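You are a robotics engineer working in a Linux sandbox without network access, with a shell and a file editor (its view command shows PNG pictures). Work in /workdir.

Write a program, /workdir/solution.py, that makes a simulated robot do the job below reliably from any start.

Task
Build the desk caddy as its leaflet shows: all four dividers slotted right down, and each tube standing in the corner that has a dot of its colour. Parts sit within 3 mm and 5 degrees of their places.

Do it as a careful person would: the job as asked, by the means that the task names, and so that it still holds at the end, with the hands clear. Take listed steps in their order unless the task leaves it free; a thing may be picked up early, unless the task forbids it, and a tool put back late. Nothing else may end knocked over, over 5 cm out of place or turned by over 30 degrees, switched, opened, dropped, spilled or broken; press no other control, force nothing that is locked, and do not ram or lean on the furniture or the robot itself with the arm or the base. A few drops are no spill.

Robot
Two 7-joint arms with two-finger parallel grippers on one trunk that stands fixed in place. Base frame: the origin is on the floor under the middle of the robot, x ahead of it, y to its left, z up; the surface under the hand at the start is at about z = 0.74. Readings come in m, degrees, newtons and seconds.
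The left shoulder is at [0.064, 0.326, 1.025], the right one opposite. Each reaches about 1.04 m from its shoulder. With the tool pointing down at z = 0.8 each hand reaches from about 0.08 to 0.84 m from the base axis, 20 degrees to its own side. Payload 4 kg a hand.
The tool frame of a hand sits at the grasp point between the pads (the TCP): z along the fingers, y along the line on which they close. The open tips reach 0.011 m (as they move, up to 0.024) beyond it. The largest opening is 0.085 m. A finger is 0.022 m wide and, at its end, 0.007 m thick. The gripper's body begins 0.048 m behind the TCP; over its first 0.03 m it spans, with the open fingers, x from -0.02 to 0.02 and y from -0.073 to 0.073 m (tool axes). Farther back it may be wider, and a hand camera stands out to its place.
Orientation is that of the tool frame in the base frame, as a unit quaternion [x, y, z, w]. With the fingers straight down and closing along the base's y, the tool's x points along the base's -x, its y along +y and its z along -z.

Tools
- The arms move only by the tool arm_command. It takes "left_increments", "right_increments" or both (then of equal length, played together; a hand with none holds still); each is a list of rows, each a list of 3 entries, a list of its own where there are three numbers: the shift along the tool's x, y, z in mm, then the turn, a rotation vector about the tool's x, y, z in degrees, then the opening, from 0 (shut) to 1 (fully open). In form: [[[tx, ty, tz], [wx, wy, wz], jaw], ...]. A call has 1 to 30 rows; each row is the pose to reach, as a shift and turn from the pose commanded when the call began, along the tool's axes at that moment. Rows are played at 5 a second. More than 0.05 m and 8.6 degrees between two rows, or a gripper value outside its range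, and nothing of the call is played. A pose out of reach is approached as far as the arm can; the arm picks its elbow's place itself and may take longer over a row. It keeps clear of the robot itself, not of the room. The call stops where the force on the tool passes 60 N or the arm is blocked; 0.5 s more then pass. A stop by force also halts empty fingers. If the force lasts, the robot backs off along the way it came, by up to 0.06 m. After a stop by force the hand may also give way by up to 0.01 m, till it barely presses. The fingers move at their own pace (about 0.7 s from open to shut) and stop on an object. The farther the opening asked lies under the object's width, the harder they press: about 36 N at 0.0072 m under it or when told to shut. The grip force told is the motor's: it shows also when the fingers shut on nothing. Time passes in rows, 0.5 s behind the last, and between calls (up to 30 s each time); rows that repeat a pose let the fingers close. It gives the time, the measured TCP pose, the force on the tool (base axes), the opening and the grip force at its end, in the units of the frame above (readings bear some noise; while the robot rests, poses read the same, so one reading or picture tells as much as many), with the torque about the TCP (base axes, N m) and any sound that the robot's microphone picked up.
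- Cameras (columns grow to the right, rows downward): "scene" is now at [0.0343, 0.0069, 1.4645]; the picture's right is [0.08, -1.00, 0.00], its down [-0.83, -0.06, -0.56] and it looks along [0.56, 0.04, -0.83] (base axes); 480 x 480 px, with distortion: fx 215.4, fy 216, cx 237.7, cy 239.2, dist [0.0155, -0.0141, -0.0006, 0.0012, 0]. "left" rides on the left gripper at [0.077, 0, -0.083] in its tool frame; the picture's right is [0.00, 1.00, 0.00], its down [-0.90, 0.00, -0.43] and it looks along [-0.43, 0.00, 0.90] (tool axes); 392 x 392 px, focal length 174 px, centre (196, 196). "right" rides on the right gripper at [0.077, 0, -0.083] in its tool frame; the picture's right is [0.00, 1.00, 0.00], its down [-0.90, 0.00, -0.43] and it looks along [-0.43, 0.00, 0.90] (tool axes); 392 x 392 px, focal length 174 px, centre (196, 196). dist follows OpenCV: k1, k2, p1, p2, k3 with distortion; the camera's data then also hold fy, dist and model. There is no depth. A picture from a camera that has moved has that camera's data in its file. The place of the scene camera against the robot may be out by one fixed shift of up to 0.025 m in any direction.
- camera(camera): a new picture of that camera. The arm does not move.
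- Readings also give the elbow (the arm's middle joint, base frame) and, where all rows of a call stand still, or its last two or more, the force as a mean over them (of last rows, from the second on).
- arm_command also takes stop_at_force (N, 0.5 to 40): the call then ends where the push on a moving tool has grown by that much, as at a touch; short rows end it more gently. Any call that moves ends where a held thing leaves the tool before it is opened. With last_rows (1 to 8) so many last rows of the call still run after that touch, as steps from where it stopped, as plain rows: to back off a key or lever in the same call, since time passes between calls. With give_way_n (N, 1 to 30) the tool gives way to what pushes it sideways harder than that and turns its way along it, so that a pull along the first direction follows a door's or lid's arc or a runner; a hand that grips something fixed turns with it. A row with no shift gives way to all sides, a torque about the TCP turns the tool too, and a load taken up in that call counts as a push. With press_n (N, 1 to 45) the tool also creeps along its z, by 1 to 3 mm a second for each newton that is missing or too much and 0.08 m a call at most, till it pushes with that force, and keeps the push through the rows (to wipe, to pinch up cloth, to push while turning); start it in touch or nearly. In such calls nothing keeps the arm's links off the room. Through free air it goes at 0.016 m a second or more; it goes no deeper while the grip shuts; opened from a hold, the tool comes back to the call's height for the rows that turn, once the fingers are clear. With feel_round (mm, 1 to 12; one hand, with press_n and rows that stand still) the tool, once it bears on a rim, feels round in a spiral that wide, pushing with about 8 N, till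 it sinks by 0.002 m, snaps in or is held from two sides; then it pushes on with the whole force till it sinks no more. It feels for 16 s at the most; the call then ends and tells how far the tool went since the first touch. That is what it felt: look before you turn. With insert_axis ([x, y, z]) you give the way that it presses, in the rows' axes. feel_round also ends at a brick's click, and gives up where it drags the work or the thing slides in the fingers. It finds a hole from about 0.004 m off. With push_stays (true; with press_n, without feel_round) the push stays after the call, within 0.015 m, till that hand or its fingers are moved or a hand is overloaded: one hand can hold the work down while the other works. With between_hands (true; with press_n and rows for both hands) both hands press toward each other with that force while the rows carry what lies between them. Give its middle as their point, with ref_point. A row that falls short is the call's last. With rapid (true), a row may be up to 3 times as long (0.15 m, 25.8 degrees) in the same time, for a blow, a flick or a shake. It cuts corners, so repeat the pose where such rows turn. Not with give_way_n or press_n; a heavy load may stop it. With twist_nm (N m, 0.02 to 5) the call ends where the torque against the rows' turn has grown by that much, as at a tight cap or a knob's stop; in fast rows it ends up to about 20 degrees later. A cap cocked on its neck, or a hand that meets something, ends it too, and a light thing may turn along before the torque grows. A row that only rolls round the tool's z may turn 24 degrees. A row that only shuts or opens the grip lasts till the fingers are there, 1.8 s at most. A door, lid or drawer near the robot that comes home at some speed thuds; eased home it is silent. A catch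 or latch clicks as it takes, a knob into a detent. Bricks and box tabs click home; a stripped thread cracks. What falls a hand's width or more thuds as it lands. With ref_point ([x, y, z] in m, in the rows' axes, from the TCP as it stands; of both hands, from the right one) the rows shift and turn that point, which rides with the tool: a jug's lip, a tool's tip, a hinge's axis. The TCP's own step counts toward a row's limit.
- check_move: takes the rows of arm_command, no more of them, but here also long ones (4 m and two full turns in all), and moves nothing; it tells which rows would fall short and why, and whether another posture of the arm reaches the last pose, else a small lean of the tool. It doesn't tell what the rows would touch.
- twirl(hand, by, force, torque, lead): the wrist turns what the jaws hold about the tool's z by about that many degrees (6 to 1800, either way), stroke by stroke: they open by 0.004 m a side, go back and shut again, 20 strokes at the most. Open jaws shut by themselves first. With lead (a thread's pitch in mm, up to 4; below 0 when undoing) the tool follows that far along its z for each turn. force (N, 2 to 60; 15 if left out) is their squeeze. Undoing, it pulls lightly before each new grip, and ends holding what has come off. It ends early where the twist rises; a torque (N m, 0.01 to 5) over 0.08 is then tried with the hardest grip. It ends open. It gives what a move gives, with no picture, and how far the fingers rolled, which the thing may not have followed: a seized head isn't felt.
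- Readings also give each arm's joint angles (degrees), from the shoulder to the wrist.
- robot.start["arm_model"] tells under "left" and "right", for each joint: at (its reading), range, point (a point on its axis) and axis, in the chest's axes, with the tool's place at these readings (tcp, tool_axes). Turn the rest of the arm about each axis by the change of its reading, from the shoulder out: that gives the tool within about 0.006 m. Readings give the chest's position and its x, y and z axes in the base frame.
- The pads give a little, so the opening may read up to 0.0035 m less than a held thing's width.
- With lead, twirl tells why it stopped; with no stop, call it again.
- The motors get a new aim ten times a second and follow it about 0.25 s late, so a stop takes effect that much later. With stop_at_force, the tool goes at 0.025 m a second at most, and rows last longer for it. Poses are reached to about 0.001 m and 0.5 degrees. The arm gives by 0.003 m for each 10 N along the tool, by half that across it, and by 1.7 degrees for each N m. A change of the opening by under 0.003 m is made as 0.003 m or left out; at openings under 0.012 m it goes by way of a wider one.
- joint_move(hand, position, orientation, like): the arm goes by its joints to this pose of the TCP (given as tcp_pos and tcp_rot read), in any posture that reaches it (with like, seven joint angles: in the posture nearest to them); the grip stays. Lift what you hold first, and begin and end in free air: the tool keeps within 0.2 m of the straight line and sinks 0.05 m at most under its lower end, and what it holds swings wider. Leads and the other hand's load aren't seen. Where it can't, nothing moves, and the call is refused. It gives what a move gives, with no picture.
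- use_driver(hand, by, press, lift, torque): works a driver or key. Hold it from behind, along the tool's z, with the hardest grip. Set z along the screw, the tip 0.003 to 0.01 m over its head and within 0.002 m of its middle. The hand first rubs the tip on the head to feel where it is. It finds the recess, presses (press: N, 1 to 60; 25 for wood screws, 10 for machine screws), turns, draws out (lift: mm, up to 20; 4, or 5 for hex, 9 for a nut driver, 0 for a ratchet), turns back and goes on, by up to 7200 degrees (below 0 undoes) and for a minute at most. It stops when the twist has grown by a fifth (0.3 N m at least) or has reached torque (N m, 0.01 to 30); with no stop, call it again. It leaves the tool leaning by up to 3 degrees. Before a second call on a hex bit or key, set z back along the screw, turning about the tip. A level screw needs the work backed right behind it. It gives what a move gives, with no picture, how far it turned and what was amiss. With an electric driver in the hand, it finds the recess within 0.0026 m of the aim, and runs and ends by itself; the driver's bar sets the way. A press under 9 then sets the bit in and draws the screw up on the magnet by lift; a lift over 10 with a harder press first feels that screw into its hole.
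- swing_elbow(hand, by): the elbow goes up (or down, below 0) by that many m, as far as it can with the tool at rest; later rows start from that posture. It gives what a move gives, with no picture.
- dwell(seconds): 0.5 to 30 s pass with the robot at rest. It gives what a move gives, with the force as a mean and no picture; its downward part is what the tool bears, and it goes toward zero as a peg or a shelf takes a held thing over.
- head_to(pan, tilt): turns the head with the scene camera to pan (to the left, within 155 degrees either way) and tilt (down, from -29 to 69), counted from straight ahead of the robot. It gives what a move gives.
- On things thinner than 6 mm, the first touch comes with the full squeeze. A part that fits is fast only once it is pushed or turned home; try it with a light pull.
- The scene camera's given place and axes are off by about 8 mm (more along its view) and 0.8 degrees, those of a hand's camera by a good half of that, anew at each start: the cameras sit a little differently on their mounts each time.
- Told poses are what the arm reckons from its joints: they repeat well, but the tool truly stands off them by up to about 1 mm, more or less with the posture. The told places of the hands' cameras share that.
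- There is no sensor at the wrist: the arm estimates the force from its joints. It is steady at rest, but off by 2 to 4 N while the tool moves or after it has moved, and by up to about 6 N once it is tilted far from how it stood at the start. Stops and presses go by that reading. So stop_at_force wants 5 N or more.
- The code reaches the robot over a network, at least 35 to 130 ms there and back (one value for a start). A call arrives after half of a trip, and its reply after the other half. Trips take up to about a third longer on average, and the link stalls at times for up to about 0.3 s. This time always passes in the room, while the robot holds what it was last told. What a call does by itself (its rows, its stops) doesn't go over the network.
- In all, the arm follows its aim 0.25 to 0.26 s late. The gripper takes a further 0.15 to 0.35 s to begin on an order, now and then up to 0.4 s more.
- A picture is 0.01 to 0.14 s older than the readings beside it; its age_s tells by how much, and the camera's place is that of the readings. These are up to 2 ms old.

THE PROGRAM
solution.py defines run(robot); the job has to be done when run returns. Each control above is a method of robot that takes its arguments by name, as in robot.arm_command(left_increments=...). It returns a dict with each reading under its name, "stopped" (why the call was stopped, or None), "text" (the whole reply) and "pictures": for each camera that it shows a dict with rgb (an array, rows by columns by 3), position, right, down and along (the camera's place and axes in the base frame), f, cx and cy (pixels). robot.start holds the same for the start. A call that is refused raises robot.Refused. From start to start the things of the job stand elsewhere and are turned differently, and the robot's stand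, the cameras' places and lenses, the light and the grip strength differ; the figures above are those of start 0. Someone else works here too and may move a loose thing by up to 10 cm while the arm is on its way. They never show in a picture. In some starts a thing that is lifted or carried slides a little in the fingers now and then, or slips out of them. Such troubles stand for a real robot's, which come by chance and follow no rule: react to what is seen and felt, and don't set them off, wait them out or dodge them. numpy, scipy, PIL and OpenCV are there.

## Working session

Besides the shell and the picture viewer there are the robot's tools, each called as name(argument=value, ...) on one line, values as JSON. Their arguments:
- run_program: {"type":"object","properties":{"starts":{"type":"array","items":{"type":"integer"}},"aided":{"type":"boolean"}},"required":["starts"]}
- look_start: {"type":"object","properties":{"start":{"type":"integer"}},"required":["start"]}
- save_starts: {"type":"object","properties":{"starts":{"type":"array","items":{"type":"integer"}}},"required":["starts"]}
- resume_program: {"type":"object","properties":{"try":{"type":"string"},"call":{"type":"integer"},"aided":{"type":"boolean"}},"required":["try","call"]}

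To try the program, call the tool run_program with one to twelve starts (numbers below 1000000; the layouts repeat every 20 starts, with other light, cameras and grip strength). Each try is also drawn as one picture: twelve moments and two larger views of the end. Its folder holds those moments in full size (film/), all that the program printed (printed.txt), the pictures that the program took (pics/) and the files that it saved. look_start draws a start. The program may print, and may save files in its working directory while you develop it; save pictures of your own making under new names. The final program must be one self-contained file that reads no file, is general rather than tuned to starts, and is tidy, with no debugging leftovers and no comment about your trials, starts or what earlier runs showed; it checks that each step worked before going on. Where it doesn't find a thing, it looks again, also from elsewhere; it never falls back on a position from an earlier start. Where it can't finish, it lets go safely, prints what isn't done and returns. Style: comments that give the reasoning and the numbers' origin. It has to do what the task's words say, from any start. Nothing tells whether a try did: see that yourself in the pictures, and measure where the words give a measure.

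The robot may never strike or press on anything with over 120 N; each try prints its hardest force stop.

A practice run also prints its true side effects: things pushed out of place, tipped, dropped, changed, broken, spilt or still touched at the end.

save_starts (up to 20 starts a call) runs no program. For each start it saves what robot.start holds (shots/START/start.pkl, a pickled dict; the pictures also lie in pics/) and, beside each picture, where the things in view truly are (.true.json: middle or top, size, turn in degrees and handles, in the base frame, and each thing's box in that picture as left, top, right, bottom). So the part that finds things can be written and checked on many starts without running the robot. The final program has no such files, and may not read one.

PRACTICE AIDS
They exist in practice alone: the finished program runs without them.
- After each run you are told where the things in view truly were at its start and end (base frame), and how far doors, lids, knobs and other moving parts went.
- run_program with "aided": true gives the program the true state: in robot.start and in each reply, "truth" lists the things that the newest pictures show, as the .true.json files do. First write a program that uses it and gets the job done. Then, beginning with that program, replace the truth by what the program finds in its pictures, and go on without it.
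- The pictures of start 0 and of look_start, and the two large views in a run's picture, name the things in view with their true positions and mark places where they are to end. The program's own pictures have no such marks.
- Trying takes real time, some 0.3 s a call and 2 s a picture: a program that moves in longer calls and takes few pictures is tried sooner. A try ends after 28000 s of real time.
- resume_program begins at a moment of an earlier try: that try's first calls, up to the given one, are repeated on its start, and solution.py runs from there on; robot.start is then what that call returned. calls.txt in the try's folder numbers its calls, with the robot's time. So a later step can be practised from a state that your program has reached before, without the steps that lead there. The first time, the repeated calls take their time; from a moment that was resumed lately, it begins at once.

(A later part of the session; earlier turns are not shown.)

```bash
cd /workdir; ls; wc -l src/*; cat src/e_job.py
```

```text
dev
pics
runs
shots
solution.py
src
start0
   383 src/a_geometry.py
   391 src/b_vision.py
   385 src/c_motion.py
   399 src/d_bench.py
   505 src/e_job.py
  2063 total


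# ---------------------------------------------------------------------------------------------
# Ways to take hold of a part.

class Grip:
    """`tool` is the tool's pose in the part's frame and `width` the part's between the pads; the
    fingers come in at `opening` and leave at `release`. `cost` ranks it among the others."""

    def __init__(self, tool, cost, width, opening, release, pinch=False, aside=0):
        # A hand that comes in off centre, to miss a neighbour, draws the part to its middle.
        self.tool, self.centred = tool @ frame(aside * Y), tool
        self.cost, self.pinch = cost, pinch
        self.width, self.opening, self.release = width, opening, release


def face_grips(card):
    """By the faces, from the top edge: the only grip with which a divider can be slotted in."""
    depths = (31, 10) if card.long else (11, 6)     # of the pads' middle, 15 mm beyond the TCP
    return [Grip(frame((along * MM, 0, card.height / 2 - depth * MM)) @ pointing_down(0, lean) @ frame(-15 * MM * Z),
                 abs(along) / 20 + (depth != depths[0]) + (lean / 40) ** 2, Card.THICKNESS, 21 * MM, 16 * MM)
            for lean in range(-40, 41, 10) for along in (0, -12, 12, -24, 24) for depth in depths]


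def edge_grips(card):
    """A pinch across the top and bottom edges near one end, for a divider that lies."""
    down = -card.pose[2, :3]
    into = Y * np.sign(down[1])
    middle = Card.WING / 2 - card.height / 2
    ends = (72, 58, 83) if card.long else (33, 20)
    grips = []
    # Square to the card grips best; upright, the lower finger gets nearer to the ground. The pads'
    # friction holds the card up to some 25 degrees out of square.
    slope = np.degrees(np.arctan2(down[2], abs(down[1])))
    for skew in {0, *(np.clip(slope * share, -25, 25).round() for share in (0.5, 1))}:
        ahead = unit(into + np.tan(np.radians(skew)) * Z)
        width = Card.WING * np.cos(np.radians(skew)) + Card.THICKNESS * np.sin(np.radians(abs(skew)))
        past = Card.WING / 2 * np.sin(np.radians(abs(skew)))    # to the farther edge
        for end, side, camera, lean, depth, spare in itertools.product(
                ends, (-1, 1), (-1, 1), (0, -12, 12, -25, 25), (5, 1.2), (14, 8)):
            axes = frame(axes=np.column_stack([camera * X, np.cross(ahead, camera * X), ahead])) @ spin(Y, lean)
            # The tips' leading corner goes `depth` beyond the middle of the card's thickness.
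            back = tip_reach(width) + 11 * MM * np.tan(np.radians(abs(lean))) - past - depth * MM
            cost = (end != ends[0]) + (camera == side) + abs(lean) / 15 + abs(skew) / 15 + (depth < 5) + (spare < 14)
            grips.append(Grip(frame((side * end * MM, 0, middle)) @ axes @ frame(-back * Z), 0.6 * cost,
                              width, width + spare * MM, Card.WING + 12 * MM, pinch=True))
    return grips


def round_grips(tube):
    """Across the tube near its upper end, which leaves the fingers above the shell's rim."""
    insets = (40, 22) if tube.height > 0.1 else (18, 30)
    grips = []
    for lean, inset, (opening, aside) in itertools.product(
            (0, *range(15, 91, 15), *range(-15, -91, -15)), insets, ((68, 0), (54, 0), (54, -6), (54, 6))):
        tool = frame((tube.height / 2 - inset * MM) * Z) @ pointing_down(0, lean) @ frame(-8 * MM * Z)
        cost = 0.4 * (inset != insets[0]) + 0.6 * (opening < 68) + abs(aside) / 3
        if hand_shape(68).depth_of(moved(inverse(tool), tube.skin)).min() > 3 * MM:
            grips.append(Grip(tool, cost, 2 * Tube.RADIUS, opening * MM, 52 * MM, aside=aside * MM))
    return grips


# ---------------------------------------------------------------------------------------------
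# The job.

class Job:
    BACK = 55 * MM      # the hand takes its last look at a part this far short of the grip
    DEPTH = Shell.RIM - Shell.FLOOR
    HOVER = DEPTH + 14 * MM     # a part is lined up this far above its place
    TIGHT = 1.5 * MM    # the least gap at work: what a fit and the arm's reckoning may be off by
    GRAZE = 2.5 * MM    # fingertips that feel their way may be planned this much nearer to the ground
    PATIENCE = 10

    def __init__(self, robot):
        self.bench = Bench(robot)
        self.shunned = []   # tool poses at which a step failed

    # -- Where a part is to go ----------------------------------------------------------------

    def places(self, part):
        """The part's free places in the shell's frame. Of the short dividers' slots, the one
        farthest from the racks comes first, so that none is carried over another."""
        bench, rise = self.bench, Shell.FLOOR + part.height / 2
        if part in bench.tubes:
            return [frame((*(Shell.CORNER * bench.dots[part.colour]), rise))]
        if part.long:
            return [frame(rise * Z) @ spin(Z, 90)]
        slots = [frame((0, k * Shell.SLOT_PITCH, rise)) for k in (-1, 0, 1)]
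        racks = moved(inverse(bench.shell.pose) @ bench.board.pose, Board.RACKS).mean(0)
        slots.sort(key=lambda slot: -np.linalg.norm(slot[:3, 3] - racks))
        taken = [place for other, place in bench.seated.items() if other is not part]
        return [slot for slot in slots if not any(np.allclose(slot, place) for place in taken)]

    def note_if_seated(self, part):
        """The task allows 3 mm and 5 degrees. The slots and cells leave less play than that, so
        what matters is that the part is in them and right down; a fit may be off by a millimetre."""
        bench = self.bench
        bench.seated.pop(part, None)
        for place in self.places(part):
            off = inverse(bench.shell.pose @ place) @ part.pose
            upright = abs(off[2, 2]) if part in bench.tubes else min(off[2, 2], abs(off[0, 0]))
            if np.linalg.norm(off[:2, 3]) < 4 * MM and off[2, 3] < 3 * MM and upright > np.cos(np.radians(5)):
                bench.seated[part], part.pose = place, bench.shell.pose @ place
        return part in bench.seated

    def free_spots(self, part):
        """A few points on the mat, well apart, that are far from other things and near the robot."""
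        points = self.bench.mat_points(0.02)
        merit = np.minimum(self.bench.clutter(part).query(points[:, :2])[0], 0.1)
        merit -= 0.1 * np.linalg.norm(points - part.place, axis=1) + 0.1 * np.abs(points[:, 1])
        spots = []
        for _ in range(3):
            spots.append(points[np.argmax(merit)])
            merit[np.linalg.norm(points - spots[-1], axis=1) < 0.1] = -np.inf
        return spots

    def stages(self, part):
        """Where a part may be taken, as (cost, action, function of arm and grip giving poses). All
        but the first are detours, for a part that can't be put in its place as it is held."""
        spots = self.free_spots(part)

        def on_mat(turns):
            return lambda arm, grip: [frame(spot - moved(turn, part.corners)[:, 2].min() * Z) @ turn
                                      for spot in spots for turn in turns]

        def home(arm, grip):
            return [] if grip.pinch else [self.bench.shell.pose @ self.places(part)[0]]

        def between_hands(arm, grip):
            # With the top edge tipped toward the other arm, both hands lean by 45 degrees.
            return [raised(frame(spot), TALLEST + 0.035) @ spin(Z, yaw) @ spin(X, 45 * arm.side)
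                    for spot in spots for yaw in (0, -25, 25)] if grip.pinch else []

        def lying(tilts):
            return on_mat([spin(Z, yaw) @ spin(X, tilt) for yaw in range(0, 360, 45) for tilt in tilts])

        if part in self.bench.tubes:
            # Standing a lying tube up first is worth it where that spares an awkward reach.
            detour = 20 if abs(part.pose[2, 2]) > 0.9 else 3, self.set_down, on_mat([np.eye(4)])
            return [(0, self.insert, home), detour, (40, self.set_down, lying([90]))]
        return [(0, self.insert, home), (20, self.hand_over, between_hands), (40, self.set_down, lying([90, 35]))]

    # -- Choosing a grip ----------------------------------------------------------------------

    def efforts(self, arm, tools):
        """How awkward it is to work at these tool poses, with room to back off and to lift."""
        slant = angle(tools[:, :3, 2], -Z)
        nearby = np.array([tools, frame(0.08 * Z) @ tools, tools @ frame(-self.BACK * Z)])
        costs = arm.strain(nearby).max(0) + np.where(slant < 75, (slant / 35) ** 2, np.inf)
        costs += 0.5 * (arm.joints(tools)[:, 6] / 150) ** 2 + np.abs(tools[:, 1, 3] - arm.shoulder[1])
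        for tool in self.shunned:
            costs += 1.5 * (np.abs(tools - tool)[:, :3] < (0.3, 0.3, 0.3, 0.015)).all((1, 2))
        return costs

    def clearance(self, room, tool, grip, picking):
        """The least gap round the hand at work and on its way in or out."""
        away, opening = (-tool[:3, 2], grip.opening) if picking else (Z, grip.release)
        if grip.pinch:
            # A pinch may graze what the card lies on, so the gap that counts is the one higher up.
            if min(room.gap(frame(self.GRAZE * Z) @ tool, width) for width in (opening, grip.width)) < self.TIGHT:
                return 0
            tool = frame(7 * MM * Z) @ tool
        gap = np.inf
        for distance, width in ((0, opening), (0, grip.width), (0.015, opening), (0.03, opening), (0.055, opening)):
            gap = min(gap, room.gap(frame(distance * away) @ tool, width))
            if gap < self.TIGHT:
                break
        return gap

    def easiest(self, room, tools, efforts, grip, picking):
        """The cost and the number of the best of these tool poses that has room."""
        best = np.inf, None
        for k in np.argsort(efforts):
            if efforts[k] >= best[0]:
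                break
            gap = self.clearance(room, tools[k], grip, picking)
            cost = efforts[k] + max(0, 1 - gap / (8 * MM)) ** 2 * 4
            if gap > self.TIGHT and cost < best[0]:
                best = cost, k
        return best

    def plan(self, part, arms):
        """The best (arm, grip, part's pose as gripped), with a view to where the part is to go, or None."""
        giver = self.bench.holder(part)
        if part in self.bench.tubes:
            grips = round_grips(part)
            # With its x upward, one of a lying tube's symmetries faces straight up.
            self.bench.found(part, part.pose @ spin(Z, bearing(part.pose[2, :2])))
        else:
            grips = face_grips(part) + ([] if giver else edge_grips(part))
        starts = part.pose @ part.symmetries
        rooms = {arm: (Room(arm, [part]), Room(arm, [part], arm.other.rest)) for arm in arms}
        best, least = None, np.inf
        for detour, _, goals in self.stages(part):
            if detour >= least:
                break
            options = []
            for arm, grip in itertools.product(arms, grips):
                ends = goals(arm, grip)
                picks = starts @ grip.tool
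                if len(ends) and angle(picks[:, :3, 2], -Z).min() < 75:
                    drops = (np.array(ends)[:, None] @ part.symmetries @ grip.centred).reshape(-1, 4, 4)
                    # Reaching across would put this arm in the way of the one that watches.
                    across = 2 * np.abs(picks[:, 1, 3] - arm.shoulder[1])
                    efforts = self.efforts(arm, picks) + across, self.efforts(arm, drops) + detour
                    options.append((grip.cost + efforts[0].min() + efforts[1].min(), arm, grip, picks, drops, efforts))
            for bound, arm, grip, picks, drops, efforts in sorted(options, key=lambda option: option[0]):
                if bound >= least:
                    break
                cost, pick = self.easiest(rooms[arm][0], picks, efforts[0], grip, True)
                if pick is not None:
                    more, _ = self.easiest(rooms[arm][1], drops, efforts[1], grip, False)
                    if grip.cost + cost + more < least:
                        best, least = (arm, grip, starts[pick]), grip.cost + cost + more
        return best

    # -- Taking a part ------------------------------------------------------------------------

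    def fetch(self, part, arms):
        bench, giver = self.bench, self.bench.holder(part)
        plan = self.plan(part, arms)
        if not plan:
            if not giver:
                self.shove(part)
            bench.lose(part)
            raise Setback(f"no hand could take the {part.name} as it lay")
        arm, grip, pose = plan
        bench.found(part, pose)
        tool = pose @ grip.tool
        self.shunned.append(tool)
        if not giver:
            # Anything within 10 cm may have been moved into the hand's way.
            area = tool[:3, 3] - 0.07 * tool[:3, 2] + rectangle(0.1, 0.1, -0.07, 0.07)[0]
            heading = tilt_and_heading(tool)[1]
            bench.check_parts(arm.look(area, heading, 10, 0.3, heading))
            if bench.missing:
                self.shunned.pop()
                raise Setback(f"the {next(iter(bench.missing)).name} isn't where it was")
        arm.jaw = grip.opening
        arm.go(tool @ frame(-self.BACK * Z))

        # It may have been moved meanwhile.
        views = [hand.snap() for hand in (arm, giver) if hand]
        fit = bench.refit(part, views, part.unsure)
        if grip.pinch or giver:
            fit = bench.right_way_up(part, fit, views)
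        if fit.seen > 20 and fit.merit < 0.45:
            bench.lose(part)
            raise Setback(f"the {part.name} isn't where it was")
        bench.found(part, fit.pose)
        if not within(step_between(pose, fit.pose), 6, 6):
            raise Setback(f"the {part.name} lies otherwise than it seemed")

        tool = part.pose @ grip.tool
        if grip.pinch:
            # A flat divider is only 3 mm high, so the tips feel for the ground. They stand out
            # farther as they shut, and are drawn back by that much.
            arm.approach(tool @ frame(-6 * MM * Z), 5 * MM, 9)
            if arm.approach(tool @ frame(5 * MM * Z), 2 * MM, 6, expected=8 * MM):
                arm.move(arm.aim @ frame((tip_reach(grip.opening) - tip_reach(grip.width) + 0.3 * MM) * Z))
        else:
            arm.approach(tool, 5 * MM, 9)
        if step_between(arm.pose, tool)[2] > 5 * MM or not self.shut_on(arm, part, grip):
            arm.set_jaw(grip.opening)
            arm.move(tool @ frame(-self.BACK * Z))
            bench.lose(part)
            raise Setback(f"the {arm.name} hand didn't get hold of the {part.name}")
        self.shunned.pop()

        if giver:
            giver.let_go(giver.grip.release)
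            giver.move(giver.aim @ frame(-0.07 * Z))
            giver.go_home()
        else:
            # Out of a rack the way is along the divider, which may lean a little.
            stands = abs(part.pose[2, 2]) > 0.99
            if arm.shift(20 * MM * (part.pose[:3, 2] * np.sign(part.pose[2, 2]) if stands else Z), 5 * MM, feel=20):
                arm.let_go(grip.opening)
                bench.lose(part)
                raise Setback(f"the {part.name} is stuck")
        arm.clear_off()

    def shove(self, part):
        """Pushes a part that is hemmed in toward the open, with the shut fingertips."""
        offsets = part.skin @ part.pose[:3, :3].T
        rooms = {arm: Room(arm, [part]) for arm in self.bench.arms}
        for shift in self.bench.slides(part):
            # The tips, 22 mm wide, come down just behind the part, as low as it lies there.
            ahead = unit(shift)
            lane = offsets[np.abs(offsets @ np.cross(Z, ahead)) < 11 * MM]
            behind = (lane @ ahead).min()
            low = lane[lane @ ahead < behind + 4 * MM, 2].min()
            start = frame(part.place + (behind - 15 * MM) * ahead + (low + tip_reach(0)) * Z)
            tools = np.array([start @ pointing_down(bearing(ahead) + turn) for turn in range(0, 360, 90)])
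            ways = [(cost, arm, tool) for arm in rooms for cost, tool in zip(self.efforts(arm, tools), tools)]
            for cost, arm, tool in sorted(ways, key=lambda way: way[0]):
                track = (frame(self.GRAZE * Z + share * shift) @ tool for share in np.linspace(0, 1, 9))
                if cost < np.inf and all(rooms[arm].gap(pose, 0) > self.TIGHT for pose in track):
                    arm.jaw = 0
                    arm.go(frame(self.BACK * Z) @ tool)
                    arm.approach(frame(-2 * MM * Z) @ tool, 3 * MM, 6, expected=6 * MM)
                    arm.shift(0.7 * MM * Z)
                    arm.shift(shift + 6 * MM * ahead, 4 * MM, feel=10)
                    arm.shift(self.BACK * Z)
                    return

    def shut_on(self, arm, part, grip):
        """Shuts the fingers on the part, taking it from the other hand if that holds it."""
        giver = self.bench.holder(part)
        if giver:
            giver.load = None
        if grip.width > 0.02:
            # A tube, or a card on its edges, could be crushed: the fingers slow down before it and
            # ask for only a little less than its width. The tube's wall gives, so it needs a
            # millimetre more for the same 15 to 20 N.
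            arm.set_jaw(grip.width + 5 * MM)
            arm.set_jaw(grip.width - (4 if grip.pinch else 5) * MM)
        else:
            arm.set_jaw(0)
        if not arm.holds() or arm.width > grip.width + 7 * MM:
            if giver:
                giver.load = part
            return False
        arm.load, arm.grip, arm.hold, arm.fumbled = part, grip, inverse(grip.centred), False
        if grip.pinch:
            arm.hold = inverse(arm.pose) @ part.pose
        return True

    # -- Taking it on -------------------------------------------------------------------------

    def deliver(self, arm):
        """Takes the held part to the best place that this hand can reach with it."""
        part, room = arm.load, Room(arm)
        for _, action, goals in self.stages(part):
            ends = [] if arm.fumbled and action != self.set_down else goals(arm, arm.grip)
            if len(ends):
                tools = (np.array(ends)[:, None] @ part.symmetries @ inverse(arm.hold)).reshape(-1, 4, 4)
                # Of poses that are about as good, the one with least turning is taken.
                turning = np.abs(arm.joints(tools) - arm.joints(arm.aim))[:, 6] / 200
                _, best = self.easiest(room, tools, self.efforts(arm, tools) + turning, arm.grip, False)
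                if best is not None:
                    self.shunned.append(tools[best])
                    return action(arm, tools[best])
        raise Setback(f"the {arm.name} hand can't take the {part.name} anywhere")

    def hand_over(self, arm, tool):
        arm.go(tool)
        part = arm.load
        views = [arm.snap()]
        fit = self.bench.refit(part, views, spread(3, 6), [part.pose @ spin(X, tilt) for tilt in (-20, -10, 10, 20)])
        fit = self.bench.right_way_up(part, fit, views)
        if fit.merit < SURE:
            self.bench.lose(part)
            raise Setback(f"the {part.name} has shifted in the {arm.name} hand")
        self.bench.found(part, fit.pose)
        self.fetch(part, [arm.other])

    def set_down(self, arm, tool):
        arm.go(frame(25 * MM * Z) @ tool)
        self.put_down(arm)

    def put_down(self, arm):
        """Lowers the held part onto whatever is below, and lets go. It may tip or roll then."""
        part = arm.load
        height = moved(part.pose, part.corners)[:, 2].min() - TABLE_Z
        arm.approach(frame(-(height + 15 * MM) * Z) @ arm.aim, 3 * MM, 7, expected=30 * MM)
        arm.let_go(arm.grip.release)
        self.bench.lose(part)
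        arm.move(arm.aim @ frame(-self.BACK * Z))

    def watch(self, arm, tool):
        """Posts the other hand where it sees the held part's foot, clear of its way down to `tool`."""
        part, watcher = arm.load, arm.other
        toward = watcher.shoulder - part.place
        if part in self.bench.cards:
            # A divider's own hand sees it edge on, so this one looks at its face.
            toward = part.pose[:3, 1] * np.sign(part.pose[:3, 1] @ toward)
        points = moved(part.pose, part.skin)
        points = points[points[:, 2] < points[:, 2].min() + 0.025][::7]
        watcher.face(points, bearing(toward), 55, 0.2, room=Room(watcher, other_at=[arm.pose, tool]),
                     blinds=self.bench.solids(part))

    def line_up(self, arm, place):
        """Looks at the held part over the shell, and gives the tool pose that would seat it."""
        bench, part = self.bench, arm.load
        views = [arm.snap(), arm.other.snap()]
        bench.track_shell(views)
        bench.anchor(views)
        # It may have slid or swung in the fingers, but stays square to them.
        slides = [frame(drop * MM * Z) @ arm.pose @ frame(15 * MM * Z) @ spin(Y, swing) @ frame(-15 * MM * Z) @ arm.hold
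                  for drop in (0, -7, -14, 7) for swing in (0, -7, 7, -15, 15, -24, 24)]
        fit = bench.refit(part, views, spread((3, 1.5, 3), (1, 3, 1)) if part in bench.cards else part.unsure, slides)
        if fit.merit < 0.45:
            bench.lose(part)
            raise Setback(f"the {part.name} has shifted in the {arm.name} hand")
        bench.found(part, fit.pose)
        return bench.shell.pose @ place @ inverse(arm.hold)

    def insert(self, arm, planned):
        bench, part = self.bench, arm.load
        place = inverse(bench.shell.pose) @ planned @ arm.hold
        arm.go(frame(self.HOVER * Z) @ planned)
        self.watch(arm, planned)
        # The openings leave 1.5 to 2 mm to each side. After a miss the aim is varied by less than that.
        for aside in ((0, 0), (0, 0), (1.2, 0), (-1.2, 0), (0, 1.2), (0, -1.2)):
            for _ in range(4):
                tool = self.line_up(arm, place)
                cramped = self.clearance(Room(arm, other_at=[]), tool, arm.grip, False) < 0
                if cramped or not within(step_between(planned, tool), 15, 6):
                    raise Setback(f"the {part.name} or the shell has shifted, so the way is planned anew")
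                if within(step_between(arm.pose, frame(self.HOVER * Z) @ tool), 3, 1.2):
                    break
                arm.move(frame(self.HOVER * Z) @ tool, 5 * MM)
            tool = frame((bench.shell.pose @ place)[:3, :2] @ aside * MM) @ tool
            arm.settle(frame((self.DEPTH + 4 * MM) * Z) @ tool)
            if self.lower(arm, tool):
                break
            arm.shift((tool[2, 3] + self.HOVER - arm.aim[2, 3]) * Z, 5 * MM)
        else:
            raise Setback(f"the {part.name} doesn't go into its place")

        arm.let_go(arm.grip.release)
        arm.shift(self.HOVER * Z, 8 * MM)
        self.inspect([part], [arm.snap(), arm.other.snap()])
        if part not in bench.seated:
            raise Setback(f"the {part.name} isn't right in its place")

    def lower(self, arm, tool):
        """Lowers the part until it touches, and gives whether that is on the shell's floor."""
        arm.approach(raised(arm.aim, tool[2, 3] - 6 * MM), 2 * MM, 7, expected=8.5 * MM)
        return arm.pose[2, 3] - tool[2, 3] < 2.5 * MM

    def inspect(self, parts, views):
        """Checks in these views whether the parts are in their places."""
        bench = self.bench
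        bench.track_shell(views)
        bench.anchor(views)
        for part in parts:
            fit = bench.refit(part, views, part.unsure)
            if fit.seen > 20 and fit.merit < 0.4:
                bench.lose(part)
            else:
                bench.found(part, fit.pose)
                self.note_if_seated(part)

    # -- The whole ----------------------------------------------------------------------------

    def advance(self, part):
        """Does the next thing that brings the part nearer to its place."""
        bench = self.bench
        bench.withdraw()
        if bench.missing:
            lost = next(iter(bench.missing))
            bench.find(lost, [bench.shell.pose @ place for place in self.places(lost)])
            self.note_if_seated(lost)
        elif bench.holder(part):
            self.deliver(bench.holder(part))
        else:
            self.fetch(part, bench.arms)

    def review(self):
        """Looks the whole caddy over from all sides."""
        self.bench.withdraw()
        self.inspect(self.bench.in_the_open(), self.bench.look_round(self.bench.shell.place + 0.06 * Z))

    @staticmethod
    def attempt(step, *arguments):
        try:
            step(*arguments)
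            return True
        except Setback as setback:
            print(f"Setback: {setback}")
            return False

    def build(self):
        bench = self.bench
        if not any(self.attempt(bench.survey) for _ in range(3)):
            return
        for _ in range(3):
            for part in bench.parts:
                self.shunned, setbacks = [], 0
                while part not in bench.seated or bench.missing:
                    setbacks += 1 - self.attempt(self.advance, part) + 0.1
                    if setbacks > self.PATIENCE:
                        return
            if self.attempt(self.review) and len(bench.seated) == len(bench.parts):
                return

    def finish(self):
        """Puts down what a hand still holds, takes the hands away and tells what is left undone."""
        for arm in self.bench.arms:
            arm.fumbled = True
            for step in (self.deliver, self.put_down):
                if arm.load:
                    self.attempt(self.bench.withdraw)
                    self.attempt(step, arm)
        self.attempt(self.bench.withdraw) or self.attempt(self.bench.withdraw)
        undone = [part.name for part in self.bench.parts if part not in self.bench.seated]
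        print("Not in place: " + ", ".join(undone) if undone else "The caddy is built.")


def run(robot):
    job = Job(robot)
    job.build()
    job.finish()
```

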